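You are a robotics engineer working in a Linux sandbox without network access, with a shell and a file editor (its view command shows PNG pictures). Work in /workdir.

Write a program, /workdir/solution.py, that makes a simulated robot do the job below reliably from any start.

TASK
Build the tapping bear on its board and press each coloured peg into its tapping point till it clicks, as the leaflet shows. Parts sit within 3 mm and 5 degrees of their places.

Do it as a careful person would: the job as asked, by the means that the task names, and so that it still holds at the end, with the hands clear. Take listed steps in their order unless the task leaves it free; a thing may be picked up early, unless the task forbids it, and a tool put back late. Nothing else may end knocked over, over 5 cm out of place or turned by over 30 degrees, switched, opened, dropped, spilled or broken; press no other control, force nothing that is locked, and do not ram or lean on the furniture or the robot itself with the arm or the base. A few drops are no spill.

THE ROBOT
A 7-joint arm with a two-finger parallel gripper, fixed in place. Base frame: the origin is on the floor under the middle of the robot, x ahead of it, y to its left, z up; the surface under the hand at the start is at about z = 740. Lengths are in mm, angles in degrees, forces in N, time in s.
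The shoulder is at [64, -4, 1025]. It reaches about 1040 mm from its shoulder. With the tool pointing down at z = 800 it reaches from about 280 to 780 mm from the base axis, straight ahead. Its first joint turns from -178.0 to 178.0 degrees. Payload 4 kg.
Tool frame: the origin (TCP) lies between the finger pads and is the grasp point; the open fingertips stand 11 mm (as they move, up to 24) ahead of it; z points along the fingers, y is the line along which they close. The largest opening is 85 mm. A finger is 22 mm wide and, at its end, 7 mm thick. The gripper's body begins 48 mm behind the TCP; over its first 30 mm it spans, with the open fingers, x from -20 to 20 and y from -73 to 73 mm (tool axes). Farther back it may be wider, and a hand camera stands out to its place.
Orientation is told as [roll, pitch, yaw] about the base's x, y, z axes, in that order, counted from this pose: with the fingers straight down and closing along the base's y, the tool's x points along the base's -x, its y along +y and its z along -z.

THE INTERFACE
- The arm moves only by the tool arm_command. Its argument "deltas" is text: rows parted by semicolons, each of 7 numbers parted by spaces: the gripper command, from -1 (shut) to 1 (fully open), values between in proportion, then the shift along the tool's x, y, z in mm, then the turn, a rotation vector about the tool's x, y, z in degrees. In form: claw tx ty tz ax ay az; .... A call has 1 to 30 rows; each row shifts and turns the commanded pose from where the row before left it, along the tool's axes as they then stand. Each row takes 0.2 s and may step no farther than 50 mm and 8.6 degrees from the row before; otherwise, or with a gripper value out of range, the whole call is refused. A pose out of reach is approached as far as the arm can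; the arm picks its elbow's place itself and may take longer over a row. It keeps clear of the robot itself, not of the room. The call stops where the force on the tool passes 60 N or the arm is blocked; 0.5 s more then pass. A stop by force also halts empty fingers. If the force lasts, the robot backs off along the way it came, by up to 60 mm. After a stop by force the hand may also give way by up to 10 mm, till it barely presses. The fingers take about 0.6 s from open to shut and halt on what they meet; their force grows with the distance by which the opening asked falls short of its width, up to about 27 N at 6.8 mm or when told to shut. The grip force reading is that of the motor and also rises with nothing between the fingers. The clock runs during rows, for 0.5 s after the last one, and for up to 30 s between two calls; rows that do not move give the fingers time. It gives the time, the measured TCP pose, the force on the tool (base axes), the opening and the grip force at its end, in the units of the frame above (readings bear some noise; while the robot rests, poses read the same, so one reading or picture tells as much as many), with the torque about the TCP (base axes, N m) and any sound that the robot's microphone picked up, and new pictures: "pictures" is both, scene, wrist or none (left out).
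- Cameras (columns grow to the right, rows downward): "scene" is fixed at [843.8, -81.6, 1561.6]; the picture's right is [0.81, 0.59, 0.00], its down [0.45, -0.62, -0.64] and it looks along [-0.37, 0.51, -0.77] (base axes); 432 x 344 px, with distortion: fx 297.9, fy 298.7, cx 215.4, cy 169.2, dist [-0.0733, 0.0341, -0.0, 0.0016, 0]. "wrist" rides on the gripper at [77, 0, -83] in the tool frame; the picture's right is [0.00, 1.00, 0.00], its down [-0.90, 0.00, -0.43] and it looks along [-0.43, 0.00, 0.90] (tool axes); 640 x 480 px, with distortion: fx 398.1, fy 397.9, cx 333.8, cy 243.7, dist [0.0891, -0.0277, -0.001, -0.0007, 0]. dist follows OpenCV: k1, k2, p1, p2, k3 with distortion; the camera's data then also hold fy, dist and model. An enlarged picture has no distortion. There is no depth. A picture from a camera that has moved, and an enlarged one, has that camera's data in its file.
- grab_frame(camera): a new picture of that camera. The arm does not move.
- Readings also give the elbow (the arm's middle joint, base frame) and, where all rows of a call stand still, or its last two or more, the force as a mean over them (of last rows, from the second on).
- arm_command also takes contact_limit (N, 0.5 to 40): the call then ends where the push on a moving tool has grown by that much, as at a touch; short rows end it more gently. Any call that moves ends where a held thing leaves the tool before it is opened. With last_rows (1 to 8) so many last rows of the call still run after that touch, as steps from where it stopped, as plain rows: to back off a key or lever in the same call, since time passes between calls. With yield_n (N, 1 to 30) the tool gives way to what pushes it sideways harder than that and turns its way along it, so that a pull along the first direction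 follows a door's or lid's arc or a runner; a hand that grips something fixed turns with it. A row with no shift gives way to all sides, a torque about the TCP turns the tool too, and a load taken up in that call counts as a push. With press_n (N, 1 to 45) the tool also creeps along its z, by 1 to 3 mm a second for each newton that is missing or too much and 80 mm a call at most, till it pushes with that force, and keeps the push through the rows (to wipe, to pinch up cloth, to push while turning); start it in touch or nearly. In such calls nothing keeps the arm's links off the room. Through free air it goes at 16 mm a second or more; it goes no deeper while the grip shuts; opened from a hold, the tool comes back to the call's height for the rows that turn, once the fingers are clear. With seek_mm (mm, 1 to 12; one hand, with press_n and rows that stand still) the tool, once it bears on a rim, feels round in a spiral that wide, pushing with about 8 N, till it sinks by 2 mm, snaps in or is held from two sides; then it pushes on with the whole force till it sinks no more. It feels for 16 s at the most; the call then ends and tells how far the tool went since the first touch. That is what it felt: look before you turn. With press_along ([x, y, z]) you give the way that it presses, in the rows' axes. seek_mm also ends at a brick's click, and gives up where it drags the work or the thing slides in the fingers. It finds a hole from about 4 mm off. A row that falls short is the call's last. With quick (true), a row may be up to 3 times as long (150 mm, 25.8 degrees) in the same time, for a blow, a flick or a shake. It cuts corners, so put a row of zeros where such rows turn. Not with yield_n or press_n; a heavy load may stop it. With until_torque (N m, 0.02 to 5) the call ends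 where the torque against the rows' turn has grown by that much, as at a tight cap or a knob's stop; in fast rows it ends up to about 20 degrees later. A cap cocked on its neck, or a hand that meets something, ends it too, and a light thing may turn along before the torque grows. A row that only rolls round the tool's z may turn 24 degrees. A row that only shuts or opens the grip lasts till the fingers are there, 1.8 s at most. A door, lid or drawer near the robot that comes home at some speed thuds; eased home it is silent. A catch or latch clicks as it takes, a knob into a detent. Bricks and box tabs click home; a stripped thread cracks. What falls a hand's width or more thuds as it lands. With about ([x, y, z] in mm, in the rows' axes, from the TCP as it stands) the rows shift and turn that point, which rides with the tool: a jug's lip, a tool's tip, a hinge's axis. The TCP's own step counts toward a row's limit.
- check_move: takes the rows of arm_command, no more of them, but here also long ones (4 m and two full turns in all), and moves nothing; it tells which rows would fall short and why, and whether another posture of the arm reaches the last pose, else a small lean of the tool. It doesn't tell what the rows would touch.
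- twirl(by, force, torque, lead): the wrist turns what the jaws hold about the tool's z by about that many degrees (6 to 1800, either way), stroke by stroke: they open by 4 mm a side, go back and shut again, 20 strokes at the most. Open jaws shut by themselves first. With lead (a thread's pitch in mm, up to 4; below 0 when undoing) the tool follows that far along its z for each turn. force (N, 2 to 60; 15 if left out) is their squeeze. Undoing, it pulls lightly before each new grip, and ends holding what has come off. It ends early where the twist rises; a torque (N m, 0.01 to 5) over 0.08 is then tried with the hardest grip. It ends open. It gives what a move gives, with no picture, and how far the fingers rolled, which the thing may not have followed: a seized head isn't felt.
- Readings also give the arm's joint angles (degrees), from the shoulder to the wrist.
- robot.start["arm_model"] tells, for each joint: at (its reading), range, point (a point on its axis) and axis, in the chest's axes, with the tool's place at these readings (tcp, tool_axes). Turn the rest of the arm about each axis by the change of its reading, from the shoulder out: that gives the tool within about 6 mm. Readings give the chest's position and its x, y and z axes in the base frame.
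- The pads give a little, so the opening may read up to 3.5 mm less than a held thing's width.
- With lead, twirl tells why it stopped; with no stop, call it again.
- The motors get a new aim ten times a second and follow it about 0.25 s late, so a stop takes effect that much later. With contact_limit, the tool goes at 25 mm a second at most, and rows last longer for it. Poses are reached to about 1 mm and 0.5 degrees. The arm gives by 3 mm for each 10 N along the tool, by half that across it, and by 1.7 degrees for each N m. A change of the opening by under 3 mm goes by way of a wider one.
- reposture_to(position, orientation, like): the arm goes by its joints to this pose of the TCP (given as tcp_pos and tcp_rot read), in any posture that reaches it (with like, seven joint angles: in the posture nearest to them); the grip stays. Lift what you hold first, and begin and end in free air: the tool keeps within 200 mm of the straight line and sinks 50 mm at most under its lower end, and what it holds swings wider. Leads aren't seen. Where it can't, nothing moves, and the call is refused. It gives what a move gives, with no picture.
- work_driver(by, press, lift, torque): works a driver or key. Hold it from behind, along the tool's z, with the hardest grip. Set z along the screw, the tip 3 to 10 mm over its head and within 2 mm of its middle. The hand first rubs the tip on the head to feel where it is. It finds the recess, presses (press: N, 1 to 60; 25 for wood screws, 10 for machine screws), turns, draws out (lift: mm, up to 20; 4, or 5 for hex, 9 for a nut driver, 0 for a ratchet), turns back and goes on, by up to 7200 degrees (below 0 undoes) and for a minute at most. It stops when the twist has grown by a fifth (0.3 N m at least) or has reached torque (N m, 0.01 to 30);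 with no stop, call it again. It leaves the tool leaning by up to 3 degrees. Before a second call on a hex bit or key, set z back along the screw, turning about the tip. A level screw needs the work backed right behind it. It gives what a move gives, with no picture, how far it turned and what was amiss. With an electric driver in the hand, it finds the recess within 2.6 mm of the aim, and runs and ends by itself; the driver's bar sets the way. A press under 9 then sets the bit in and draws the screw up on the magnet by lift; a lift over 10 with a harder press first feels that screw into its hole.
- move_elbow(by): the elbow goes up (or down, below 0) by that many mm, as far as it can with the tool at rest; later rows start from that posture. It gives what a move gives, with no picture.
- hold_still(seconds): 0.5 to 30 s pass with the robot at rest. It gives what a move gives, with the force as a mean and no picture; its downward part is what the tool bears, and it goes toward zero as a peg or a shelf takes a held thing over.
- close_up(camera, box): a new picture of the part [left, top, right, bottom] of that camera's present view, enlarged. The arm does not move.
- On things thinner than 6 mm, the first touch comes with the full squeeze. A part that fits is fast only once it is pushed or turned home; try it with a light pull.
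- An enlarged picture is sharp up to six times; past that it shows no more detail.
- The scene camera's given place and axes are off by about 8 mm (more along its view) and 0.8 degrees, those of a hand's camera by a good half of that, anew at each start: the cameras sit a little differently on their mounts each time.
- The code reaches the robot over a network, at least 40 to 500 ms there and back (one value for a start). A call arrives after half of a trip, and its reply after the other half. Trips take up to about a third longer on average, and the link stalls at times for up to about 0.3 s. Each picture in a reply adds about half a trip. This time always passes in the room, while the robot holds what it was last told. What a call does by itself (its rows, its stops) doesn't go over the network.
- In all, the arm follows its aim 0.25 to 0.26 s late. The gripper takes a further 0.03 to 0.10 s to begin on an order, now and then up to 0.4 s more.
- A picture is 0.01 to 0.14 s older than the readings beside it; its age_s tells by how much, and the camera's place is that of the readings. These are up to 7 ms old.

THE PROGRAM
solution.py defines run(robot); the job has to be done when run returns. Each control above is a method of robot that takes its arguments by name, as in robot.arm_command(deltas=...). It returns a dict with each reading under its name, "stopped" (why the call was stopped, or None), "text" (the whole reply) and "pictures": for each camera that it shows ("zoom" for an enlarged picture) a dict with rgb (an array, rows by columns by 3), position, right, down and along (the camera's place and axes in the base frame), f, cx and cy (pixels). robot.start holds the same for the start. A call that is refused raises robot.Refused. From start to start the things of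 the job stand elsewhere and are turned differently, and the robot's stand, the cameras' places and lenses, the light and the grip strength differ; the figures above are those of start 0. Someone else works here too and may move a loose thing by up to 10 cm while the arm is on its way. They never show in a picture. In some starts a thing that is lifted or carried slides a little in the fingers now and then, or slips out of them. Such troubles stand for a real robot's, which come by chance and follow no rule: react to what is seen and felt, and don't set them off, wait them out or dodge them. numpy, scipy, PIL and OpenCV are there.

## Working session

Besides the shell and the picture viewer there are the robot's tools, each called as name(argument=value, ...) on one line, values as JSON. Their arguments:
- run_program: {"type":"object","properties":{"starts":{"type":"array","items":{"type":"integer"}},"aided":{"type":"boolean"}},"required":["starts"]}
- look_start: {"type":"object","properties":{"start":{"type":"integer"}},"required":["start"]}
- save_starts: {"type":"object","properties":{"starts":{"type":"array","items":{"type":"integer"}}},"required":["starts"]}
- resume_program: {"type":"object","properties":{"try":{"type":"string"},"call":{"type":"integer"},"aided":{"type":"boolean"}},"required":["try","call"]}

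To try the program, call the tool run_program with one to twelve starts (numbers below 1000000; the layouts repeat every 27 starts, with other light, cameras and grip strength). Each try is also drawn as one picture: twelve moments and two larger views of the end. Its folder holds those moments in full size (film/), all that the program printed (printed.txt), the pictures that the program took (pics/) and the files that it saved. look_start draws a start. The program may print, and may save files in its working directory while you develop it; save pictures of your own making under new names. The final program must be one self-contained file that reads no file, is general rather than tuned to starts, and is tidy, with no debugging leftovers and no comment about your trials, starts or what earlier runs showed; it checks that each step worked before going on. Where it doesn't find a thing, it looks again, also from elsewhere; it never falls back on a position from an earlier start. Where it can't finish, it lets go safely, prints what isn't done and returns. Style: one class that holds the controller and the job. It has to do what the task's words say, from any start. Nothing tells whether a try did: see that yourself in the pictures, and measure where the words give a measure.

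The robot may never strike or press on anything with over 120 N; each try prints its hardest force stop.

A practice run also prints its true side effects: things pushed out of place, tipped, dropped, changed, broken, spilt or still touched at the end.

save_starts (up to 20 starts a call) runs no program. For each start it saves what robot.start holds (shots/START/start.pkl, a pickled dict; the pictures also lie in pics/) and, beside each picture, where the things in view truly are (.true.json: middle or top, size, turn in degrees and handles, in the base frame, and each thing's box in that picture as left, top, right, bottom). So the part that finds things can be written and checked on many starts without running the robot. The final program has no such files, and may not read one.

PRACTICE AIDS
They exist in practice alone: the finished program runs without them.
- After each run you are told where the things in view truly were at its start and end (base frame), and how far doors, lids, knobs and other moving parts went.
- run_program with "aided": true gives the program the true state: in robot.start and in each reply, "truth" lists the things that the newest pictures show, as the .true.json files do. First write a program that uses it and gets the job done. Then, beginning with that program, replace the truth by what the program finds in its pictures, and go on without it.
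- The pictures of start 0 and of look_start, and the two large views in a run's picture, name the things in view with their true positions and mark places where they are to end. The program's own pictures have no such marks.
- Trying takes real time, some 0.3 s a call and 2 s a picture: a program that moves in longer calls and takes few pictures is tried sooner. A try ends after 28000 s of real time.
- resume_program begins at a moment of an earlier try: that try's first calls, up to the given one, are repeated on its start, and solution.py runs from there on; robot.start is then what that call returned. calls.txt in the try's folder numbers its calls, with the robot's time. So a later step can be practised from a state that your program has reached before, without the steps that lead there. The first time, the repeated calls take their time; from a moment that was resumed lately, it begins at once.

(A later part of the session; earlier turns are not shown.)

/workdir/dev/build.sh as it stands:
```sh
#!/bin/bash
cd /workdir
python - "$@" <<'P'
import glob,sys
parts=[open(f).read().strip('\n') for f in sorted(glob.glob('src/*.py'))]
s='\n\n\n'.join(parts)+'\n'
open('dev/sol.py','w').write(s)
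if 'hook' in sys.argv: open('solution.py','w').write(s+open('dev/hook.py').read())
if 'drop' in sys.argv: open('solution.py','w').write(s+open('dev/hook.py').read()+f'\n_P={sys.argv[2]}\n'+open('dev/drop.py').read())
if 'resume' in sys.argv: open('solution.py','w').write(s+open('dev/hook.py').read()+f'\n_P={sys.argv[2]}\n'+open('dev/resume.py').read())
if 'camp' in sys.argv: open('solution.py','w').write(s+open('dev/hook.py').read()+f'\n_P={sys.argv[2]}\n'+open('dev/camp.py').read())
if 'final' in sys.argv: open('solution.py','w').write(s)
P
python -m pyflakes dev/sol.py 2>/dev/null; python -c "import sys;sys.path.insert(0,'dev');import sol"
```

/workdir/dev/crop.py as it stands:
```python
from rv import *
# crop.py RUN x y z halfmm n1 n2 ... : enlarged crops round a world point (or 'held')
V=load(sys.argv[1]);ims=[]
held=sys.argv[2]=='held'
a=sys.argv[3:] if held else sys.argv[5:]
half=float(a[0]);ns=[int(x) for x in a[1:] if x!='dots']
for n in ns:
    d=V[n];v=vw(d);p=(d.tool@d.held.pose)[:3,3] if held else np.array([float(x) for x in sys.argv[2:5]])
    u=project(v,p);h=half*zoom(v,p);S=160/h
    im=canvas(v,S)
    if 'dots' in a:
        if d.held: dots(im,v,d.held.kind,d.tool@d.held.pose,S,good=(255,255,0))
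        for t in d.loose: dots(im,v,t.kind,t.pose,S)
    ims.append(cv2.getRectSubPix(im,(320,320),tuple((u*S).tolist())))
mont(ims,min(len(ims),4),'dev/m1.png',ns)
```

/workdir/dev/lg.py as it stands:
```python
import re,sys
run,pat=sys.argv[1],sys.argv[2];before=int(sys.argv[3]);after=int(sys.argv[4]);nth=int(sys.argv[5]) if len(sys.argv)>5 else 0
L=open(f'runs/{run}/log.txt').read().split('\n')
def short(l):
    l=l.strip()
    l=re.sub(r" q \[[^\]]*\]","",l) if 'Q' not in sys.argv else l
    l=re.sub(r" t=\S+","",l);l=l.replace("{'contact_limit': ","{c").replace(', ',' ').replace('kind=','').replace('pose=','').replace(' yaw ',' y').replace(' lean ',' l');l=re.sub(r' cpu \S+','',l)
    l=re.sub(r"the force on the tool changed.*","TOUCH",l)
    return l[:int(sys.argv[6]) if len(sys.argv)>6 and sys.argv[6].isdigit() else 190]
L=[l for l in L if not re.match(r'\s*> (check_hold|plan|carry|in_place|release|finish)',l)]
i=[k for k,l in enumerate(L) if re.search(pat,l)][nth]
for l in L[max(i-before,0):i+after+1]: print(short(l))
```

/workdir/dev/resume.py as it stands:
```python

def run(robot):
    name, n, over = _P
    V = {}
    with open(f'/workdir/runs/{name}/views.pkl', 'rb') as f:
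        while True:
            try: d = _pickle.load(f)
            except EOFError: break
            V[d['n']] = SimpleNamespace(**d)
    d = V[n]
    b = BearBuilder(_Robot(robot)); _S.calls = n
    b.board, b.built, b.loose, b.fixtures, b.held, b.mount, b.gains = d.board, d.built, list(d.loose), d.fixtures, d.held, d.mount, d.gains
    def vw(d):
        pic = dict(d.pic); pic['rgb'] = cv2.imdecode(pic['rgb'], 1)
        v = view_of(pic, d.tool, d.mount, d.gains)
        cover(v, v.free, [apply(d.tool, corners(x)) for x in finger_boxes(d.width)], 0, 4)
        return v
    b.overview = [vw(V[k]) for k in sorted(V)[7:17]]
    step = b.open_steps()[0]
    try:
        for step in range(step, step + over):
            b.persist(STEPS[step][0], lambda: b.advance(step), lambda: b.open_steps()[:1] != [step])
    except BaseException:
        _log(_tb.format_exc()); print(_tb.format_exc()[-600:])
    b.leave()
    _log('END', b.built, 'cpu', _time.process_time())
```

```bash
cd /workdir && grep -A12 "> draw_out" runs/026_start155/log.txt | grep -v "locate\|inspect\|back_off" | sed -e 's/ q \[[^]]*\]//' -e 's/t=[0-9.]* //' | cut -c1-150 | grep -v "w 8[45]"
```

```text
> draw_out {kind=white pose=[533.8 306.3 747.4 yaw 131.2 lean 90.0] share=1.00 suppormerit=0.75}
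! draw_out RuntimeError('there is no way to take it')
> draw_out {kind=white pose=[533.8 306.1 747.4 yaw 130.9 lean 90.0] share=1.00 suppormerit=0.75}
  # 30 arm 13  [527.3, 303.0, 798.0] [-0.1, 0.2, 130.9] F [0.22, 0.13, 0.14] w 0.0   
  # 31 arm 5 {'contact_limit': 3.0} [529.0, 304.1, 783.1] [-0.1, 0.2, 130.9] F [0.0, 0.01, -0.12] w 0.0   
  > press [529.6 304.8 778.8 yaw -49.1 lean 180.0] 1.00
    # 32 arm 3  [529.5, 304.7, 779.7] [-0.1, 0.2, 130.9] F [-0.22, -0.02, -0.11] w 0.0   
    # 33 arm 3  [529.4, 304.6, 778.4] [-0.2, 0.3, 130.9] F [0.37, 0.07, 2.3] w 0.0   
  < press -0.44 cpu 0.0
  # 34 arm 12 {'press_n': 3.0} [512.7, 324.6, 777.8] [0.2, 0.0, 130.8] F [1.4, -1.5, 2.0] w 0.0   
  # 35 arm 7  [513.7, 325.5, 820.2] [0.3, -0.1, 130.8] F [-0.27, 0.28, 0.25] w 0.0   
--
> draw_out {kind=white pose=[533.6 306.4 747.4 yaw 131.6 lean 90.0] share=1.00 suppormerit=0.74}
! draw_out RuntimeError('there is no way to take it')
> draw_out {kind=white pose=[533.4 306.6 747.4 yaw 131.5 lean 90.0] share=1.00 suppormerit=0.76}
  # 45 arm 21  [532.8, 300.5, 798.2] [0.2, -0.1, 131.7] F [-0.1, -0.2, -0.28] w 0.1   
  # 46 arm 5 {'contact_limit': 3.0} [533.0, 300.6, 784.0] [0.2, -0.1, 131.2] F [0.14, -0.29, -0.01] w 0.1   
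  > press [533.2 300.8 778.8 yaw -48.5 lean 180.0] 1.00
    # 47 arm 3  [533.9, 301.2, 781.4] [0.2, -0.1, 131.2] F [-0.05, -0.05, -0.2] w 0.1   
    # 48 arm 3  [533.9, 301.3, 778.8] [0.2, -0.1, 131.2] F [-0.05, 0.12, 0.25] w 0.1   
    # 49 arm 3  [534.5, 301.8, 778.5] [0.0, 0.0, 131.2] F [-0.34, -0.03, 4.07] w 0.1   
  < press -0.34 cpu 0.0
  # 50 arm 12 {'press_n': 3.0} [517.1, 320.7, 777.8] [0.1, 0.0, 131.2] F [0.5, -2.7, 2.7] w 0.1   
  # 51 arm 7  [516.8, 320.8, 820.8] [0.1, 0.0, 131.2] F [0.27, -0.19, 0.02] w 0.1   
--
> draw_out {kind=white pose=[533.3 307.0 747.4 yaw 132.3 lean 90.0] share=1.00 suppormerit=0.75}
  # 56 arm 18  [525.8, 304.6, 798.5] [0.0, 0.0, -77.4] F [0.16, -0.19, 0.02] w 0.0   
  # 57 arm 5 {'contact_limit': 3.0} [525.0, 304.0, 783.8] [0.0, 0.0, -77.5] F [0.05, -0.18, 0.21] w 0.0   
  > press [526.1 305.3 778.8 yaw 102.3 lean 180.0] 1.00
    # 58 arm 3  [525.1, 304.0, 780.1] [0.0, 0.0, -77.5] F [0.41, -0.13, -0.08] w 0.0   
    # 59 arm 3  [525.1, 304.3, 778.3] [0.0, 0.0, -77.5] F [0.29, -0.28, 0.38] w 0.0   
    # 60 arm 3  [526.2, 304.9, 778.3] [0.1, 0.1, -77.4] F [-1.19, 0.95, 4.81] w 0.0   
  < press -0.54 cpu 0.0
  # 61 arm 9 {'press_n': 3.0} [530.0, 284.5, 776.9] [0.0, -0.1, -77.5] F [-0.3, -1.1, 0.9] w 0.0   
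  # 62 arm 7  [529.6, 285.6, 821.9] [0.0, 0.0, -77.5] F [0.21, -0.14, 0.08] w 0.0   
--
> draw_out {kind=white pose=[533.8 296.0 747.4 yaw 130.9 lean 90.0] share=1.00 suppormerit=0.82}
  # 65 arm 15  [538.4, 283.3, 797.9] [-0.1, -27.2, 101.1] F [0.16, 0.01, -0.28] w 0.0   
  # 66 arm 5 {'contact_limit': 3.0} [539.0, 284.0, 781.6] [-0.1, -27.2, 100.7] F [0.08, -0.03, 0.11] w 0.0   
  > press [538.9 283.3 778.1 yaw -79.1 lean 153.0] 1.00
    # 67 arm 3  [539.4, 283.9, 779.2] [-0.1, -27.2, 100.7] F [-0.34, -0.07, 1.34] w 0.0   
  < press 1.07 cpu 0.0
  # 68 arm 9 {'press_n': 3.0} [535.7, 303.1, 780.8] [-0.1, -27.2, 100.7] F [-0.1, 0.5, 2.3] w 0.0   
  # 69 arm 7  [535.0, 304.0, 825.9] [-0.1, -27.1, 100.7] F [-0.23, 0.08, 0.22] w 0.0   
```

```bash
cd /workdir && dev/build.sh hook && cat dev/sm.py
```

```text
# summary of tries: aims per fit_in, troubles, peak forces, time
import re,sys,glob
for d in sorted(g for a in sys.argv[1:] for g in glob.glob(f'runs/{a}*')):
    L=open(d+'/log.txt').read().split('\n');aims=[];F=0;Fx=0;left=[];sup=1
    for l in L:
        if '> fit_in' in l: aims.append(0)
        if re.match(r'\s*> aim ',l) and aims: aims[-1]+=1
        m=re.search(r" F \[(\S+), (\S+), (\S+)\]",l)
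        if m: F=max(F,float(m[3]));Fx=max(Fx,(float(m[1])**2+float(m[2])**2)**.5)
        m=re.match(r'\s*aimed \(([\d.]+)',l)
        if m: sup=min(sup,float(m[1]))
    n=lambda p:sum(p in l for l in L)
    print(d[5:],'aims',''.join(map(str,aims)),'Fz',F,'Fxy %.1f'%Fx,'minsup',sup,'snaps',n('heard: snap'),'surveys',n('> survey'),'reviews',n('> review'),'puts',n('> put_down'),'home',n('> press_home'),'thud',n('thud'),L[-2][-14:])
```

run_program(starts=[216,217,218,219,220,221,222,223,224])

```text
start 216: the program ran to its end; ended at 707 s after 307 calls; force stops 0; side effects: none; picture: runs/027_start216/film.png
truly, at the start (base frame, mm): bear board middle [476.0, 464.0, 754.0], turned -41.0 degrees; bear body middle [788.0, 384.0, 754.0], turned -30.0 degrees; bear head middle [343.0, 730.0, 754.0], turned 158.0 degrees; bear arm middle [608.0, 299.0, 748.0], turned -26.0 degrees; bear arm middle [291.0, 578.0, 748.0], turned 138.0 degrees; bear leg middle [228.0, 519.0, 748.0], turned -128.0 degrees; bear leg middle [157.0, 625.0, 748.0], turned 91.0 degrees; red peg middle [650.0, 147.0, 755.0], turned -94.0 degrees; orange peg middle [641.0, 104.0, 755.0], turned -52.0 degrees; yellow peg middle [696.0, 257.0, 755.0], turned 5.0 degrees; green peg middle [491.0, 200.0, 755.0], turned 43.0 degrees; blue peg middle [665.0, 227.0, 755.0], turned -42.0 degrees; purple peg middle [514.0, 174.0, 755.0], turned 163.0 degrees; pink peg middle [635.0, 63.0, 755.0], turned -44.0 degrees; white peg middle [705.0, 148.0, 755.0], turned 161.0 degrees
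truly, at the end (base frame, mm): bear board middle [476.0, 463.0, 754.0], turned -41.0 degrees; bear body middle [439.0, 420.0, 768.0], turned -41.0 degrees; bear head middle [524.0, 519.0, 768.0], turned -41.0 degrees; bear arm middle [525.0, 380.0, 762.0], turned -66.0 degrees; bear arm middle [386.0, 501.0, 762.0], turned 164.0 degrees; bear leg middle [460.0, 325.0, 762.0], turned -76.0 degrees; bear leg middle [340.0, 429.0, 762.0], turned 173.0 degrees; red peg middle [552.0, 552.0, 775.0], turned -30.0 degrees; orange peg middle [547.0, 519.0, 775.0], turned -33.0 degrees; yellow peg middle [563.0, 482.0, 776.0], turned 54.0 degrees; green peg middle [479.0, 532.0, 775.0], turned -163.0 degrees; blue peg middle [506.0, 498.0, 787.0], turned -9.0 degrees; purple peg middle [487.0, 477.0, 776.0], turned -163.0 degrees; pink peg middle [452.0, 467.0, 775.0], turned 5.0 degrees; white peg middle [474.0, 397.0, 775.0], turned 135.0 degrees; peg block middle [569.0, 209.0, 748.0], turned -45.0 degrees
right leg: it slipped out of the fingers
The bear is built and all its pegs are home.

start 217: the program ran to its end; ended at 670 s after 296 calls; force stops 0; side effects: none; picture: runs/027_start217/film.png
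truly, at the start (base frame, mm): bear board middle [447.0, 421.0, 754.0], turned -44.0 degrees; bear body middle [670.0, 316.0, 754.0], turned -41.0 degrees; bear head middle [348.0, 695.0, 754.0], turned -41.0 degrees; bear arm middle [565.0, 259.0, 748.0], turned -42.0 degrees; bear arm middle [263.0, 539.0, 748.0], turned -41.0 degrees; bear leg middle [214.0, 483.0, 748.0], turned 158.0 degrees; bear leg middle [156.0, 583.0, 748.0], turned 177.0 degrees; red peg middle [673.0, 94.0, 755.0], turned 91.0 degrees; orange peg middle [716.0, 171.0, 755.0], turned 105.0 degrees; yellow peg middle [572.0, 69.0, 755.0], turned 155.0 degrees; green peg middle [723.0, 247.0, 755.0], turned -7.0 degrees; blue peg middle [603.0, 88.0, 755.0], turned -42.0 degrees; purple peg middle [508.0, 111.0, 755.0], turned -164.0 degrees; pink peg middle [623.0, 209.0, 755.0], turned 118.0 degrees; white peg middle [646.0, 175.0, 755.0], turned 29.0 degrees
truly, at the end (base frame, mm): bear board middle [447.0, 421.0, 754.0], turned -44.0 degrees; bear body middle [408.0, 380.0, 768.0], turned -44.0 degrees; bear head middle [499.0, 475.0, 768.0], turned -44.0 degrees; bear arm middle [492.0, 336.0, 762.0], turned -69.0 degrees; bear arm middle [360.0, 464.0, 762.0], turned 161.0 degrees; bear leg middle [424.0, 283.0, 762.0], turned -79.0 degrees; bear leg middle [310.0, 394.0, 762.0], turned 171.0 degrees; red peg middle [528.0, 505.0, 775.0], turned 122.0 degrees; orange peg middle [521.0, 473.0, 775.0], turned 136.0 degrees; yellow peg middle [536.0, 435.0, 775.0], turned -159.0 degrees; green peg middle [454.0, 489.0, 775.0], turned 84.0 degrees; blue peg middle [480.0, 455.0, 787.0], turned -22.0 degrees; purple peg middle [459.0, 434.0, 776.0], turned -132.0 degrees; pink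 peg middle [424.0, 426.0, 775.0], turned 179.0 degrees; white peg middle [441.0, 354.0, 776.0], turned -15.0 degrees; peg block middle [534.0, 173.0, 748.0], turned -45.0 degrees
left arm: it slipped out of the fingers
The bear is built and all its pegs are home.

start 218: the program ran to its end; ended at 970 s after 372 calls; force stops 0; side effects: none; picture: runs/027_start218/film.png
truly, at the start (base frame, mm): bear board middle [516.0, 431.0, 754.0], turned -45.0 degrees; bear body middle [797.0, 281.0, 754.0], turned -64.0 degrees; bear head middle [419.0, 691.0, 754.0], turned -59.0 degrees; bear arm middle [687.0, 213.0, 748.0], turned -58.0 degrees; bear arm middle [321.0, 608.0, 748.0], turned 147.0 degrees; bear leg middle [289.0, 463.0, 748.0], turned 50.0 degrees; bear leg middle [201.0, 598.0, 748.0], turned 56.0 degrees; red peg middle [662.0, 306.0, 755.0], turned 173.0 degrees; orange peg middle [725.0, 81.0, 755.0], turned 145.0 degrees; yellow peg middle [732.0, 153.0, 755.0], turned 119.0 degrees; green peg middle [498.0, 173.0, 755.0], turned -120.0 degrees; blue peg middle [547.0, 167.0, 755.0], turned 0.0 degrees; purple peg middle [571.0, 103.0, 755.0], turned 118.0 degrees; pink peg middle [527.0, 215.0, 755.0], turned 49.0 degrees; white peg middle [441.0, 233.0, 755.0], turned -14.0 degrees; peg block middle [605.0, 173.0, 748.0], turned -45.0 degrees
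truly, at the end (base frame, mm): bear board middle [516.0, 431.0, 754.0], turned -45.0 degrees; bear body middle [476.0, 391.0, 768.0], turned -45.0 degrees; bear head middle [569.0, 484.0, 768.0], turned -45.0 degrees; bear arm middle [560.0, 345.0, 762.0], turned -70.0 degrees; bear arm middle [430.0, 476.0, 762.0], turned 160.0 degrees; bear leg middle [491.0, 293.0, 762.0], turned -80.0 degrees; bear leg middle [378.0, 406.0, 762.0], turned 170.0 degrees; red peg middle [599.0, 514.0, 775.0], turned -173.0 degrees; orange peg middle [591.0, 482.0, 775.0], turned -171.0 degrees; yellow peg middle [605.0, 443.0, 775.0], turned 179.0 degrees; green peg middle [525.0, 499.0, 775.0], turned 109.0 degrees; blue peg middle [549.0, 464.0, 787.0], turned 31.0 degrees; purple peg middle [528.0, 443.0, 775.0], turned 147.0 degrees; pink peg middle [493.0, 436.0, 776.0], turned 65.0 degrees; white peg middle [509.0, 364.0, 775.0], turned -60.0 degrees; peg block middle [605.0, 173.0, 748.0], turned -45.0 degrees
green peg: it did not click
The bear is built and all its pegs are home.

start 219: the program ran to its end; ended at 723 s after 301 calls; force stops 0; side effects: none; picture: runs/027_start219/film.png
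truly, at the start (base frame, mm): bear board middle [452.0, 458.0, 754.0], turned -41.0 degrees; bear body middle [679.0, 346.0, 754.0], turned -141.0 degrees; bear head middle [341.0, 708.0, 754.0], turned -46.0 degrees; bear arm middle [608.0, 236.0, 748.0], turned -74.0 degrees; bear arm middle [283.0, 585.0, 748.0], turned 96.0 degrees; bear leg middle [213.0, 508.0, 748.0], turned -124.0 degrees; bear leg middle [120.0, 571.0, 748.0], turned 86.0 degrees; red peg middle [412.0, 218.0, 755.0], turned 164.0 degrees; orange peg middle [497.0, 109.0, 755.0], turned 99.0 degrees; yellow peg middle [582.0, 37.0, 755.0], turned -97.0 degrees; green peg middle [757.0, 181.0, 755.0], turned 126.0 degrees; blue peg middle [650.0, 136.0, 755.0], turned 146.0 degrees; purple peg middle [570.0, 329.0, 755.0], turned -146.0 degrees; pink peg middle [621.0, 49.0, 755.0], turned 119.0 degrees; white peg middle [536.0, 77.0, 755.0], turned 130.0 degrees
truly, at the end (base frame, mm): bear board middle [452.0, 458.0, 754.0], turned -41.0 degrees; bear body middle [415.0, 415.0, 768.0], turned -41.0 degrees; bear head middle [501.0, 514.0, 768.0], turned -41.0 degrees; bear arm middle [502.0, 375.0, 762.0], turned -66.0 degrees; bear arm middle [362.0, 496.0, 762.0], turned 164.0 degrees; bear leg middle [436.0, 319.0, 762.0], turned -76.0 degrees; bear leg middle [315.0, 424.0, 762.0], turned 173.0 degrees; red peg middle [529.0, 546.0, 775.0], turned 93.0 degrees; orange peg middle [523.0, 514.0, 775.0], turned 73.0 degrees; yellow peg middle [540.0, 476.0, 775.0], turned -32.0 degrees; green peg middle [456.0, 526.0, 775.0], turned -125.0 degrees; blue peg middle [483.0, 493.0, 787.0], turned -179.0 degrees; purple peg middle [464.0, 471.0, 775.0], turned -126.0 degrees; pink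 peg middle [428.0, 461.0, 775.0], turned 168.0 degrees; white peg middle [450.0, 391.0, 775.0], turned 89.0 degrees; leaflet middle [689.0, 692.0, 873.0], turned -47.0 degrees
The bear is built and all its pegs are home.

start 220: the program ran to its end; ended at 708 s after 296 calls; force stops 0; side effects: none; picture: runs/027_start220/film.png
truly, at the start (base frame, mm): bear board middle [641.0, 289.0, 754.0], turned -91.0 degrees; bear body middle [767.0, 63.0, 754.0], turned 179.0 degrees; bear head middle [720.0, 555.0, 754.0], turned -94.0 degrees; bear arm middle [730.0, -57.0, 748.0], turned 25.0 degrees; bear arm middle [540.0, 663.0, 748.0], turned -81.0 degrees; bear leg middle [598.0, 540.0, 748.0], turned 82.0 degrees; bear leg middle [495.0, 529.0, 748.0], turned 51.0 degrees; red peg middle [646.0, 46.0, 755.0], turned 10.0 degrees; orange peg middle [499.0, -126.0, 755.0], turned 83.0 degrees; yellow peg middle [536.0, -57.0, 755.0], turned -176.0 degrees; green peg middle [434.0, 181.0, 755.0], turned -154.0 degrees; blue peg middle [602.0, 54.0, 755.0], turned -146.0 degrees; purple peg middle [450.0, 369.0, 755.0], turned -173.0 degrees; pink peg middle [640.0, -43.0, 755.0], turned 72.0 degrees; white peg middle [604.0, 121.0, 755.0], turned -169.0 degrees
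truly, at the end (base frame, mm): bear board middle [641.0, 289.0, 754.0], turned -91.0 degrees; bear body middle [585.0, 289.0, 768.0], turned -90.0 degrees; bear head middle [715.0, 288.0, 768.0], turned -90.0 degrees; bear arm middle [610.0, 197.0, 762.0], turned -116.0 degrees; bear arm middle [612.0, 382.0, 762.0], turned 115.0 degrees; bear leg middle [527.0, 370.0, 762.0], turned 124.0 degrees; bear leg middle [525.0, 211.0, 762.0], turned -125.0 degrees; red peg middle [758.0, 288.0, 775.0], turned 56.0 degrees; orange peg middle [730.0, 271.0, 775.0], turned 172.0 degrees; yellow peg middle [713.0, 234.0, 775.0], turned 169.0 degrees; green peg middle [695.0, 330.0, 775.0], turned 175.0 degrees; blue peg middle [688.0, 288.0, 787.0], turned -133.0 degrees; purple peg middle [658.0, 288.0, 776.0], turned 141.0 degrees; pink peg middle [628.0, 309.0, 776.0], turned 72.0 degrees; white peg middle [589.0, 247.0, 775.0], turned -95.0 degrees; peg block middle [500.0, 45.0, 748.0], turned -90.0 degrees
The bear is built and all its pegs are home.

start 221: the program ran to its end; ended at 4682 s after 920 calls; force stops 0; side effects: none; picture: runs/027_start221/film.png
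truly, at the start (base frame, mm): bear board middle [481.0, 325.0, 754.0], turned -45.0 degrees; bear body middle [691.0, 210.0, 754.0], turned 121.0 degrees; bear head middle [361.0, 568.0, 754.0], turned -43.0 degrees; bear arm middle [722.0, 13.0, 748.0], turned 50.0 degrees; bear arm middle [314.0, 444.0, 748.0], turned 132.0 degrees; bear leg middle [247.0, 384.0, 748.0], turned -135.0 degrees; bear leg middle [169.0, 442.0, 748.0], turned -12.0 degrees; red peg middle [669.0, 83.0, 755.0], turned 170.0 degrees; orange peg middle [818.0, 173.0, 755.0], turned 19.0 degrees; yellow peg middle [669.0, -38.0, 755.0], turned -153.0 degrees; green peg middle [343.0, 196.0, 755.0], turned 29.0 degrees; blue peg middle [460.0, 84.0, 755.0], turned 59.0 degrees; pink peg middle [804.0, 330.0, 755.0], turned 169.0 degrees; white peg middle [626.0, 119.0, 755.0], turned -149.0 degrees; peg block middle [569.0, 67.0, 748.0], turned -45.0 degrees; blue lead middle [817.0, -134.0, 742.0]
truly, at the end (base frame, mm): bear board middle [481.0, 325.0, 754.0], turned -45.0 degrees; bear body middle [441.0, 285.0, 768.0], turned -45.0 degrees; bear head middle [534.0, 378.0, 768.0], turned -45.0 degrees; bear arm middle [394.0, 369.0, 762.0], turned 160.0 degrees; bear arm middle [524.0, 239.0, 762.0], turned -70.0 degrees; bear leg middle [456.0, 188.0, 762.0], turned -79.0 degrees; bear leg middle [343.0, 300.0, 762.0], turned 170.0 degrees; red peg middle [564.0, 408.0, 776.0], turned -175.0 degrees; orange peg middle [555.0, 377.0, 777.0], turned 157.0 degrees; green peg middle [343.0, 196.0, 755.0], turned 29.0 degrees; blue peg middle [460.0, 84.0, 755.0], turned 59.0 degrees; purple peg middle [564.0, 167.0, 755.0], turned -31.0 degrees; pink peg middle [804.0, 330.0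, 755.0], turned 169.0 degrees; white peg middle [626.0, 119.0, 755.0], turned -149.0 degrees; blue plug middle [834.0, 59.0, 746.0], turned -45.0 degrees; blue palm pad middle [928.0, 153.0, 770.0], turned -45.0 degrees
orange peg: it did not click
orange peg: the orange is not to be seen
orange peg: the orange is not to be seen
orange peg: the orange is not to be seen
orange peg: the orange is not to be seen
orange peg: the orange is not to be seen
orange peg: the orange is not to be seen
orange peg: the orange is not to be seen
orange peg: the orange is not to be seen
orange peg: the orange is not to be seen
orange peg: the orange is not to be seen
orange peg: the orange is not to be seen
orange peg: the orange is not to be seen
orange peg: the orange is not to be seen
orange peg: the orange is not to be seen
orange peg: the orange is not to be seen
orange peg: the orange is not to be seen
orange peg: the orange is not to be seen
orange peg: the orange is not to be seen
orange peg: the orange is not to be seen
orange peg: the orange is not to be seen
orange peg: the orange is not to be seen
orange peg: the orange is not to be seen
orange peg: the orange is not to be seen
orange peg: the orange is not to be seen
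orange peg: the orange is not to be seen
orange peg: the orange is not to be seen
orange peg: the orange is not to be seen
orange peg: the orange is not to be seen
orange peg: the orange is not to be seen
Not done: orange peg, yellow peg, green peg, blue peg, purple peg, pink peg, white peg

start 222: the program ran to its end; ended at 843 s after 352 calls; force stops 0; side effects: none; picture: runs/027_start222/film.png
truly, at the start (base frame, mm): bear board middle [516.0, 361.0, 754.0], turned -45.0 degrees; bear body middle [771.0, 244.0, 754.0], turned 114.0 degrees; bear head middle [442.0, 728.0, 754.0], turned -41.0 degrees; bear arm middle [663.0, 147.0, 748.0], turned -42.0 degrees; bear arm middle [343.0, 588.0, 748.0], turned 61.0 degrees; bear leg middle [254.0, 442.0, 748.0], turned -154.0 degrees; bear leg middle [218.0, 571.0, 748.0], turned -48.0 degrees; red peg middle [711.0, 447.0, 755.0], turned 51.0 degrees; orange peg middle [673.0, 17.0, 755.0], turned 11.0 degrees; yellow peg middle [595.0, 41.0, 755.0], turned -146.0 degrees; green peg middle [629.0, 242.0, 755.0], turned 3.0 degrees; blue peg middle [560.0, 72.0, 755.0], turned 51.0 degrees; purple peg middle [429.0, 172.0, 755.0], turned -66.0 degrees; pink peg middle [613.0, 202.0, 755.0], turned -36.0 degrees; white peg middle [540.0, 151.0, 755.0], turned 60.0 degrees; peg block middle [605.0, 103.0, 748.0], turned -45.0 degrees
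truly, at the end (base frame, mm): bear board middle [516.0, 360.0, 754.0], turned -45.0 degrees; bear body middle [476.0, 320.0, 768.0], turned -45.0 degrees; bear head middle [569.0, 413.0, 768.0], turned -45.0 degrees; bear arm middle [560.0, 274.0, 762.0], turned -70.0 degrees; bear arm middle [430.0, 404.0, 762.0], turned 160.0 degrees; bear leg middle [491.0, 223.0, 762.0], turned -79.0 degrees; bear leg middle [379.0, 335.0, 762.0], turned 169.0 degrees; red peg middle [599.0, 443.0, 775.0], turned 37.0 degrees; orange peg middle [591.0, 411.0, 775.0], turned 41.0 degrees; yellow peg middle [606.0, 373.0, 775.0], turned -85.0 degrees; green peg middle [525.0, 428.0, 775.0], turned 94.0 degrees; blue peg middle [550.0, 393.0, 787.0], turned 94.0 degrees; purple peg middle [529.0, 372.0, 775.0], turned -51.0 degrees; pink peg middle [493.0, 366.0, 775.0], turned -20.0 degrees; white peg middle [509.0, 294.0, 775.0], turned 30.0 degrees; peg block middle [605.0, 103.0, 748.0], turned -45.0 degrees
head: the head is no longer where it was
head: the arm did not get where it was sent
blue peg: it slipped out of the fingers
The bear is built and all its pegs are home.

start 223: the program ran to its end; ended at 671 s after 279 calls; force stops 0; side effects: none; picture: runs/027_start223/film.png
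truly, at the start (base frame, mm): bear board middle [445.0, 431.0, 754.0], turned -45.0 degrees; bear body middle [737.0, 358.0, 754.0], turned -45.0 degrees; bear head middle [330.0, 683.0, 754.0], turned -50.0 degrees; bear arm middle [672.0, 188.0, 748.0], turned -137.0 degrees; bear arm middle [217.0, 625.0, 748.0], turned 133.0 degrees; bear leg middle [180.0, 508.0, 748.0], turned 43.0 degrees; bear leg middle [122.0, 608.0, 748.0], turned -32.0 degrees; red peg middle [607.0, 293.0, 755.0], turned 155.0 degrees; orange peg middle [702.0, 261.0, 755.0], turned 67.0 degrees; yellow peg middle [599.0, 61.0, 755.0], turned 146.0 degrees; green peg middle [504.0, 260.0, 755.0], turned 48.0 degrees; blue peg middle [557.0, 53.0, 755.0], turned -175.0 degrees; purple peg middle [709.0, 144.0, 755.0], turned 64.0 degrees; pink peg middle [590.0, 241.0, 755.0], turned -158.0 degrees; white peg middle [637.0, 248.0, 755.0], turned -89.0 degrees; peg block middle [534.0, 173.0, 748.0], turned -45.0 degrees
truly, at the end (base frame, mm): bear board middle [445.0, 431.0, 754.0], turned -45.0 degrees; bear body middle [406.0, 391.0, 768.0], turned -45.0 degrees; bear head middle [498.0, 484.0, 768.0], turned -45.0 degrees; bear arm middle [490.0, 345.0, 762.0], turned -70.0 degrees; bear arm middle [359.0, 475.0, 762.0], turned 160.0 degrees; bear leg middle [420.0, 293.0, 762.0], turned -80.0 degrees; bear leg middle [308.0, 406.0, 762.0], turned 170.0 degrees; red peg middle [528.0, 514.0, 775.0], turned 170.0 degrees; orange peg middle [521.0, 482.0, 775.0], turned 96.0 degrees; yellow peg middle [535.0, 444.0, 775.0], turned -154.0 degrees; green peg middle [454.0, 499.0, 776.0], turned 138.0 degrees; blue peg middle [479.0, 464.0, 787.0], turned -129.0 degrees; purple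 peg middle [458.0, 443.0, 775.0], turned 169.0 degrees; pink peg middle [423.0, 436.0, 775.0], turned -142.0 degrees; white peg middle [439.0, 365.0, 775.0], turned -135.0 degrees; peg block middle [534.0, 173.0, 748.0], turned -45.0 degrees
The bear is built and all its pegs are home.

start 224: the program ran to its end; ended at 874 s after 329 calls; force stops 0; side effects: none; picture: runs/027_start224/film.png
truly, at the start (base frame, mm): bear board middle [410.0, 467.0, 754.0], turned -45.0 degrees; bear body middle [595.0, 327.0, 754.0], turned 43.0 degrees; bear head middle [309.0, 735.0, 754.0], turned -46.0 degrees; bear arm middle [698.0, 229.0, 748.0], turned -33.0 degrees; bear arm middle [181.0, 668.0, 748.0], turned -65.0 degrees; bear leg middle [228.0, 573.0, 748.0], turned -141.0 degrees; bear leg middle [117.0, 587.0, 748.0], turned 137.0 degrees; red peg middle [576.0, 231.0, 755.0], turned 153.0 degrees; orange peg middle [340.0, 274.0, 755.0], turned 159.0 degrees; yellow peg middle [749.0, 498.0, 755.0], turned -108.0 degrees; green peg middle [623.0, 86.0, 755.0], turned 55.0 degrees; blue peg middle [625.0, 143.0, 755.0], turned 162.0 degrees; purple peg middle [164.0, 535.0, 755.0], turned 38.0 degrees; pink peg middle [582.0, 134.0, 755.0], turned 124.0 degrees; white peg middle [614.0, 211.0, 755.0], turned -12.0 degrees; peg block middle [499.0, 209.0, 748.0], turned -45.0 degrees
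truly, at the end (base frame, mm): bear board middle [410.0, 467.0, 754.0], turned -45.0 degrees; bear body middle [370.0, 427.0, 768.0], turned -45.0 degrees; bear head middle [462.0, 519.0, 768.0], turned -45.0 degrees; bear arm middle [454.0, 380.0, 762.0], turned -70.0 degrees; bear arm middle [324.0, 510.0, 762.0], turned 160.0 degrees; bear leg middle [385.0, 328.0, 762.0], turned -80.0 degrees; bear leg middle [272.0, 441.0, 762.0], turned 170.0 degrees; red peg middle [493.0, 549.0, 775.0], turned 49.0 degrees; orange peg middle [485.0, 517.0, 775.0], turned 160.0 degrees; yellow peg middle [499.0, 479.0, 775.0], turned -77.0 degrees; green peg middle [418.0, 534.0, 775.0], turned 160.0 degrees; blue peg middle [443.0, 499.0, 787.0], turned -157.0 degrees; purple peg middle [422.0, 479.0, 775.0], turned 8.0 degrees; pink peg middle [386.0, 472.0, 776.0], turned 155.0 degrees; white peg middle [403.0, 401.0, 775.0], turned -57.0 degrees; peg block middle [499.0, 209.0, 748.0], turned -45.0 degrees
right arm: it slipped out of the fingers
red peg: it slipped out of the fingers
The bear is built and all its pegs are home.
```

```bash
cd /workdir; python dev/sm.py 027; python dev/lg.py 027_start221 "did not click" 62 22 0 200 | grep -v "> locate\|< locate\|> advance\|back_off"
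```

```text
027_start216 aims 111111111111111 Fz 8.93 Fxy 3.2 minsup 1 snaps 8 surveys 1 reviews 1 puts 1 home 0 thud 0  148.067831659
027_start217 aims 111111111111111 Fz 10.43 Fxy 2.7 minsup 1 snaps 8 surveys 1 reviews 1 puts 0 home 0 thud 0  113.919714638
027_start218 aims 111111111111111 Fz 8.14 Fxy 4.1 minsup 1 snaps 8 surveys 3 reviews 1 puts 1 home 1 thud 0  280.967902399
027_start219 aims 11111111111111 Fz 8.62 Fxy 3.5 minsup 1 snaps 8 surveys 1 reviews 1 puts 0 home 0 thud 0  107.228760415
027_start220 aims 12111111111111 Fz 9.5 Fxy 4.0 minsup 1 snaps 8 surveys 1 reviews 1 puts 0 home 0 thud 0 pu 95.00639805
027_start221 aims 11111111 Fz 11.91 Fxy 4.5 minsup 1 snaps 1 surveys 59 reviews 0 puts 0 home 1 thud 0 5096.654211217
027_start222 aims 1111111111111111 Fz 8.0 Fxy 4.1 minsup 1 snaps 8 surveys 1 reviews 1 puts 2 home 0 thud 0  183.415440638
027_start223 aims 11111111111111 Fz 8.57 Fxy 3.2 minsup 1 snaps 8 surveys 1 reviews 1 puts 0 home 0 thud 0 u 93.860039546
027_start224 aims 1111111111111111 Fz 8.56 Fxy 4.5 minsup 1 snaps 8 surveys 1 reviews 1 puts 1 home 0 thud 0  192.242563563
# 143 arm 3  [563.5 407.7 805.8] [-0.2 0.2 -149.5] F [0.74 1.14 4.09] w 14.8
# 144 arm 3  [563.4 407.8 804.4] [-0.1 0.2 -150.0] F [1.16 1.88 6.38] w 14.8
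# 145 arm 3  [563.7 407.6 801.4] [-0.6 0.0 -150.1] F [1.19 1.71 6.39] w 14.8 ['heard: snap'] snap
< press 0.71
# 146 arm 3  [563.7 407.6 801.4] [-0.6 0.0 -150.1] F [0.57 0.9 1.57] w 14.8
# 147 arm 2  [563.5 407.3 800.9] [-0.6 -0.1 -150.1] F [0.22 0.12 0.07] w 22.6
# 148 arm 7  [561.8 407.9 846.6] [-0.6 0.0 -150.1] F [-0.18 0.01 0.19] w 22.6
> inspect {orange [818.9 172.4 760.0 y0.0 l0.0] share=1.00 support=0.82 merit=0.82}
# 149 arm 9  [733.5 210.2 832.4] [0.1 24.9 -162.8] F [0.4 -0.25 -0.43] w 85.2
# 150 arm 6  [834.9 117.7 833.3] [-0.2 25.1 -171.2] F [0.31 -0.2 -0.09] w 85.2
# 151 arm 4  [803.0 147.6 832.6] [0.1 24.8 -168.6] F [-0.61 -0.33 -0.13] w 85.2
# 152 arm 4  [766.9 181.0 831.1] [0.1 25.0 -165.6] F [-0.19 0.09 0.22] w 85.2
< inspect {orange [818.2 172.4 760.0 y0.0 l0.0] share=1.00 support=0.84 merit=0.85}
< plan {grip={orange tool=[815.0 173.3 783.4 y-15.0 l164.0] [-3.2 0.0 23.4 y-180.0 l164.0] width=14.80 lean=0.00 cost=2.27 opening=23.80} goal=[556.3 376.6 780.0 y-135.0 l0.0] final=True cost=4.10}
> pick {orange [818.2 172.4 760.0 y0.0 l0.0] share=1.00 support=0.84 merit=0.85} {orange tool=[815.0 173.3 783.4 y-15.0 l164.0] [-3.2 0.0 23.4 y-180.0 l164.0] width=14.80 lean=0.00 cost=2.27 opening=2
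# 153 arm 7  [815.2 172.8 828.0] [-0.1 16.2 165.0] F [0.36 -0.11 0.13] w 23.4
= refind {orange [818.2 172.5 760.0 y0.0 l0.0] share=1.00 support=0.88}
# 154 arm 10 {c4.0} [815.5 174.5 790.9] [-0.1 16.2 165.0] F [0.0 0.23 0.49] w 23.4
# 155 arm 4 {c4.0} [815.0 173.8 783.8] [-0.1 16.2 165.0] F [-0.08 0.15 0.31] w 23.4
# 156 arm 2  [814.9 173.8 783.8] [-0.1 16.2 165.0] F [0.18 0.03 -0.16] w 14.8
# 157 arm 5  [814.5 173.2 808.4] [-0.1 16.2 165.0] F [0.2 0.08 0.21] w 14.8
held [-9.31  0.   26.61] [ -0.04 -37.09  -0.12]
< plan {grip={orange tool=[815.0 173.3 783.4 y-15.0 l164.0] [-9.3 0.0 26.6 y-180.0 l142.9] width=14.80 lean=0.00 cost=2.27 opening=23.80} goal=[556.3 376.6 780.0 y-105.0 l0.0] final=True cost=5.84}
> insert_peg 7 [556.3 376.6 780.0 y-105.0 l0.0]
> fit_in [556.3 376.6 780.0 y-105.0 l0.0] 10.00 fn
> aim [556.3 376.6 780.0 y-105.0 l0.0] 27.00
# 158 arm 21  [554.3 369.0 835.1] [-0.4 37.1 -105.4] F [0.02 0.03 0.22] w 14.8
held [-9.31  0.   26.61] [ -0.04 -37.09  -0.12]
< carry view158
< aim [553.3 367.5 806.5 y74.9 l142.9]
# 159 arm 6 {c4.0} [554.3 367.8 818.7] [-0.3 37.1 -105.3] F [0.25 -0.07 -0.04] w 14.8
> press [553.3 367.5 806.5 y74.9 l142.9] 20.00
# 160 arm 3  [554.6 366.4 815.6] [-0.3 37.1 -105.4] F [-0.07 -0.2 -0.2] w 14.8
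# 161 arm 3  [553.7 367.2 812.5] [-0.3 37.1 -105.4] F [-0.09 -0.09 0.06] w 14.8
# 162 arm 3  [554.6 366.9 810.2] [-0.3 37.3 -105.3] F [-0.6 -0.04 1.84] w 14.8
# 163 arm 3  [554.6 367.2 810.0] [0.0 37.5 -105.2] F [0.33 -0.72 5.91] w 14.8
# 164 arm 3  [554.3 367.9 809.6] [0.2 37.3 -104.8] F [0.57 -0.9 10.27] w 14.8
# 165 arm 3  [553.3 364.5 807.5] [0.2 37.2 -104.9] F [-0.55 -3.06 11.91] w 14.8
# 166 arm 3  [552.7 365.0 804.2] [0.1 37.1 -104.9] F [-0.77 -4.42 10.37] w 14.8
# 167 arm 3  [552.1 365.1 799.8] [-0.6 36.8 -105.6] F [0.52 -3.66 8.19] w 14.8
< press -6.69
# 168 arm 3  [552.8 364.9 800.9] [-0.7 36.8 -105.6] F [-0.12 0.23 0.17] w 14.8
# 169 arm 2  [552.8 364.9 801.1] [-0.7 36.8 -105.5] F [0.07 0.23 -0.17] w 22.4
# 170 arm 7  [552.2 365.4 845.2] [-0.7 36.8 -105.5] F [0.06 0.25 -0.15] w 22.4
> press_home 7
# 171 arm 11  [555.9 376.8 838.8] [0.0 0.1 -149.8] F [0.2 -0.4 0.14] w 0.1
# 172 arm 5 {c4.0} [556.7 377.0 825.5] [0.0 0.1 -149.8] F [-0.17 -0.18 0.39] w 0.1
> press [556.3 376.6 814.0 y30.0 l180.0] 2.00
# 173 arm 3  [556.9 377.0 822.7] [0.0 0.1 -149.8] F [0.06 -0.07 -0.23] w 0.1
# 174 arm 3  [556.9 377.1 819.8] [0.0 0.1 -149.8] F [0.33 0.12 0.06] w 0.1
# 175 arm 3  [557.4 376.4 816.8] [0.0 0.1 -149.8] F [0.11 0.01 0.19] w 0.1
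# 176 arm 3  [557.7 376.4 814.1] [0.0 0.1 -149.8] F [0.32 0.23 0.12] w 0.1
# 177 arm 3  [557.1 377.4 810.9] [0.0 0.1 -149.8] F [0.06 0.16 0.13] w 0.1
# 178 arm 3  [556.5 376.4 808.2] [0.0 0.1 -149.8] F [0.0 -0.22 0.54] w 0.1
< press -5.84
> press [556.3 376.6 814.0 y30.0 l180.0] 20.00
< press -5.84
# 179 arm 3  [557.2 376.1 853.4] [0.0 0.2 -149.8] F [-0.01 -0.19 1.02] w 0.1
< press_home False
! insert_peg RuntimeError('it did not click')
! advance RuntimeError('it did not click')
# 180 arm 2  [557.1 375.9 853.0] [0.0 0.1 -149.8] F [-0.03 0.13 -0.15] w 0.1
# 181 arm 8  [587.7 285.5 889.2] [-0.1 14.7 -173.5] F [0.24 -0.24 0.31] w 84.8
# 182 arm 14  [470.1 410.3 888.5] [-0.2 14.7 -91.9] F [0.22 0.26 -0.06] w 84.8
= stands_at False
< in_place False
> inspect {orange [554.8 373.2 774.0 y-105.2 l0.5] merit=0.00}
# 183 arm 9  [467.6 387.7 839.0] [0.0 15.0 -136.6] F [0.16 -0.36 -0.09] w 84.8
# 184 arm 6  [558.9 296.8 840.5] [0.1 15.0 -149.2] F [0.12 -0.23 0.0] w 84.8
# 185 arm 4  [528.6 325.4 840.2] [0.0 14.8 -145.6] F [-0.25 -0.05 0.35] w 84.8
# 186 arm 4  [495.4 357.9 838.6] [-0.1 14.9 -140.8] F [0.03 -0.03 -0.05] w 84.8
> survey 0.00
# 187 arm 14  [627.8 -54.2 1013.7] [0.1 25.1 174.6] F [0.02 -0.23 0.13] w 84.8
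# 188 arm 7  [489.1 80.6 1013.7] [0.0 25.3 -169.8] F [-0.89 0.66 -0.19] w 84.8
# 189 arm 7  [353.7 206.4 1011.9] [0.0 25.1 -144.9] F [-0.23 0.37 0.04] w 84.8
# 190 arm 7  [224.0 336.1 1010.4] [-0.2 25.0 -116.4] F [-0.31 0.22 -0.16] w 84.8
# 191 arm 7  [96.2 474.6 1011.8] [0.1 24.9 -94.4] F [-0.16 0.28 -0.1] w 84.8
# 192 arm 8  [252.7 637.3 1014.2] [0.1 24.9 -106.3] F [0.76 0.42 0.06] w 84.8
# 193 arm 7  [385.9 500.0 1011.6] [-0.1 24.8 -122.9] F [0.18 -0.73 -0.12] w 84.8
```

```bash
cd /workdir && python dev/crop.py 027_start221 held 30 153 157 158 dots 2>&1 | tail -1; python dev/crop.py 027_start221 held 30 157 158 dots; cp dev/m1.png dev/m2.png; python dev/crop.py 027_start221 held 30 157 158; cp dev/m1.png dev/m3.png;  python dev/crop.py 027_start221 556 377 775 35 181 182 183 186; python - <<'P'
import cv2,numpy as np
a=np.hstack([cv2.imread('dev/m3.png'),cv2.imread('dev/m2.png')]);b=cv2.imread('dev/m1.png')
cv2.imwrite('dev/m1.png',np.vstack([a,b]))
P
python dev/lg.py 027_start218 "did not click" 48 2 0 170 | grep -v "> locate\|< locate\|> advance\|back_off"
```

```text
AttributeError: 'NoneType' object has no attribute 'pose'
< plan {grip={green tool=[497.3 173.7 782.6 y-30.0 l172.0] [-1.6 0.0 22.6 y-180.0 l172.0] width=14.80 lean=0.00 cost=0.59 opening=23.80} goal=[524.6 499.7 780.0 y-60.0 l0
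> pick {green [498.6 172.9 760.0 y0.0 l0.0] share=1.00 support=0.83 merit=0.80} {green tool=[497.3 173.7 782.6 y-30.0 l172.0] [-1.6 0.0 22.6 y-180.0 l172.0] width=14.80 l
# 199 arm 10  [498.2 173.8 826.4] [-0.2 8.0 149.8] F [0.05 0.04 -0.31] w 23.7
= refind {green [498.0 172.5 760.0 y0.0 l0.0] share=1.00 support=0.76}
# 200 arm 10 {c4.0} [495.1 172.9 789.2] [-0.2 7.9 149.9] F [0.34 -0.05 -0.01] w 23.7
# 201 arm 4 {c4.0} [497.0 173.0 782.7] [0.1 8.1 149.9] F [-0.11 -0.22 -0.27] w 23.9
# 202 arm 2  [497.0 173.3 781.6] [0.2 8.2 149.9] F [0.17 -0.14 0.39] w 15.0
# 203 arm 5  [496.6 173.7 808.3] [0.2 8.2 149.9] F [-0.03 -0.17 -0.05] w 15.0
held [-2.87  0.01 25.35] [ -0.08 -20.57   0.11]
< plan {grip={green tool=[497.3 173.7 782.6 y-30.0 l172.0] [-2.9 0.0 25.4 y179.9 l159.4] width=14.80 lean=0.00 cost=0.59 opening=23.80} goal=[524.6 499.7 780.0 y165.0 l0.
> insert_peg 9 [524.6 499.7 780.0 y165.0 l0.0]
> fit_in [524.6 499.7 780.0 y165.0 l0.0] 10.00 fn
> aim [524.6 499.7 780.0 y165.0 l0.0] 27.00
# 204 arm 23  [517.7 502.4 832.5] [0.0 20.1 165.0] F [0.03 -0.09 -0.05] w 15.0
held [-11.65   0.14  27.06] [ -0.03 -40.96   0.13]
# 205 arm 5  [515.1 502.0 835.9] [0.1 40.8 165.0] F [0.04 -0.08 0.34] w 15.0
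held [-11.65   0.14  27.06] [ -0.03 -40.96   0.13]
< carry view205
< aim [515.2 501.8 807.5 y-15.2 l139.0]
# 206 arm 6 {c4.0} [515.1 501.7 819.5] [0.1 40.8 165.0] F [0.08 0.02 0.1] w 15.0
> press [515.2 501.8 807.5 y-15.2 l139.0] 20.00
# 207 arm 3  [515.1 501.7 815.3] [0.1 40.8 165.0] F [-0.18 -0.17 -0.06] w 15.0
# 208 arm 3  [514.1 501.6 812.7] [0.1 40.8 165.0] F [0.01 0.13 0.04] w 15.0
# 209 arm 3  [515.2 500.9 809.1] [0.1 40.8 165.0] F [-0.2 0.0 -0.25] w 15.0
# 210 arm 3  [516.2 500.9 806.3] [0.1 40.8 165.0] F [0.22 0.08 -0.08] w 15.0
# 211 arm 3  [515.2 501.6 805.2] [0.0 41.0 164.9] F [0.61 -0.04 1.93] w 15.0
# 212 arm 3  [515.3 502.7 804.6] [-0.1 41.1 164.9] F [-1.11 -0.54 5.89] w 15.0
# 213 arm 3  [514.1 502.6 801.3] [0.0 41.3 164.7] F [-1.58 1.3 5.35] w 15.0
< press -6.18
# 214 arm 3  [514.1 504.2 801.7] [0.1 41.3 164.8] F [0.27 -0.25 0.77] w 15.0
# 215 arm 2  [514.2 504.2 801.9] [0.1 41.3 164.7] F [0.26 -0.25 0.07] w 22.0
# 216 arm 7  [514.7 503.7 846.9] [0.1 41.3 164.7] F [0.29 -0.22 0.26] w 22.0
> press_home 9
# 217 arm 13  [522.0 497.1 839.3] [0.1 8.4 -135.1] F [-0.07 -0.09 0.21] w 0.0
# 218 arm 5 {c4.0} [522.4 497.4 825.7] [0.1 7.9 -135.2] F [0.19 0.03 -0.21] w 0.0
> press [522.2 497.3 813.8 y45.0 l172.0] 2.00
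# 219 arm 3  [522.4 496.9 823.8] [0.1 7.9 -135.2] F [0.15 0.2 0.4] w 0.0
# 220 arm 3  [521.6 497.1 820.7] [0.1 7.9 -135.2] F [-0.12 0.12 0.28] w 0.0
# 221 arm 3  [521.8 498.3 817.7] [0.1 7.9 -135.2] F [0.06 -0.07 -0.03] w 0.0
# 222 arm 3  [520.9 497.4 813.8] [0.1 7.9 -135.2] F [0.25 -0.17 -0.03] w 0.0
# 223 arm 3  [521.0 497.5 809.9] [0.1 7.9 -135.2] F [-0.35 0.13 -0.1] w 0.0
# 224 arm 3  [520.7 497.5 808.7] [0.1 7.9 -135.2] F [-0.44 0.34 1.32] w 0.0
< press -5.10
> press [522.2 497.3 813.8 y45.0 l172.0] 20.00
< press -5.10
# 225 arm 4  [520.3 496.4 852.2] [0.1 7.9 -135.2] F [0.24 -0.1 0.64] w 0.0
< press_home False
! insert_peg RuntimeError('it did not click')
! advance RuntimeError('it did not click')
```

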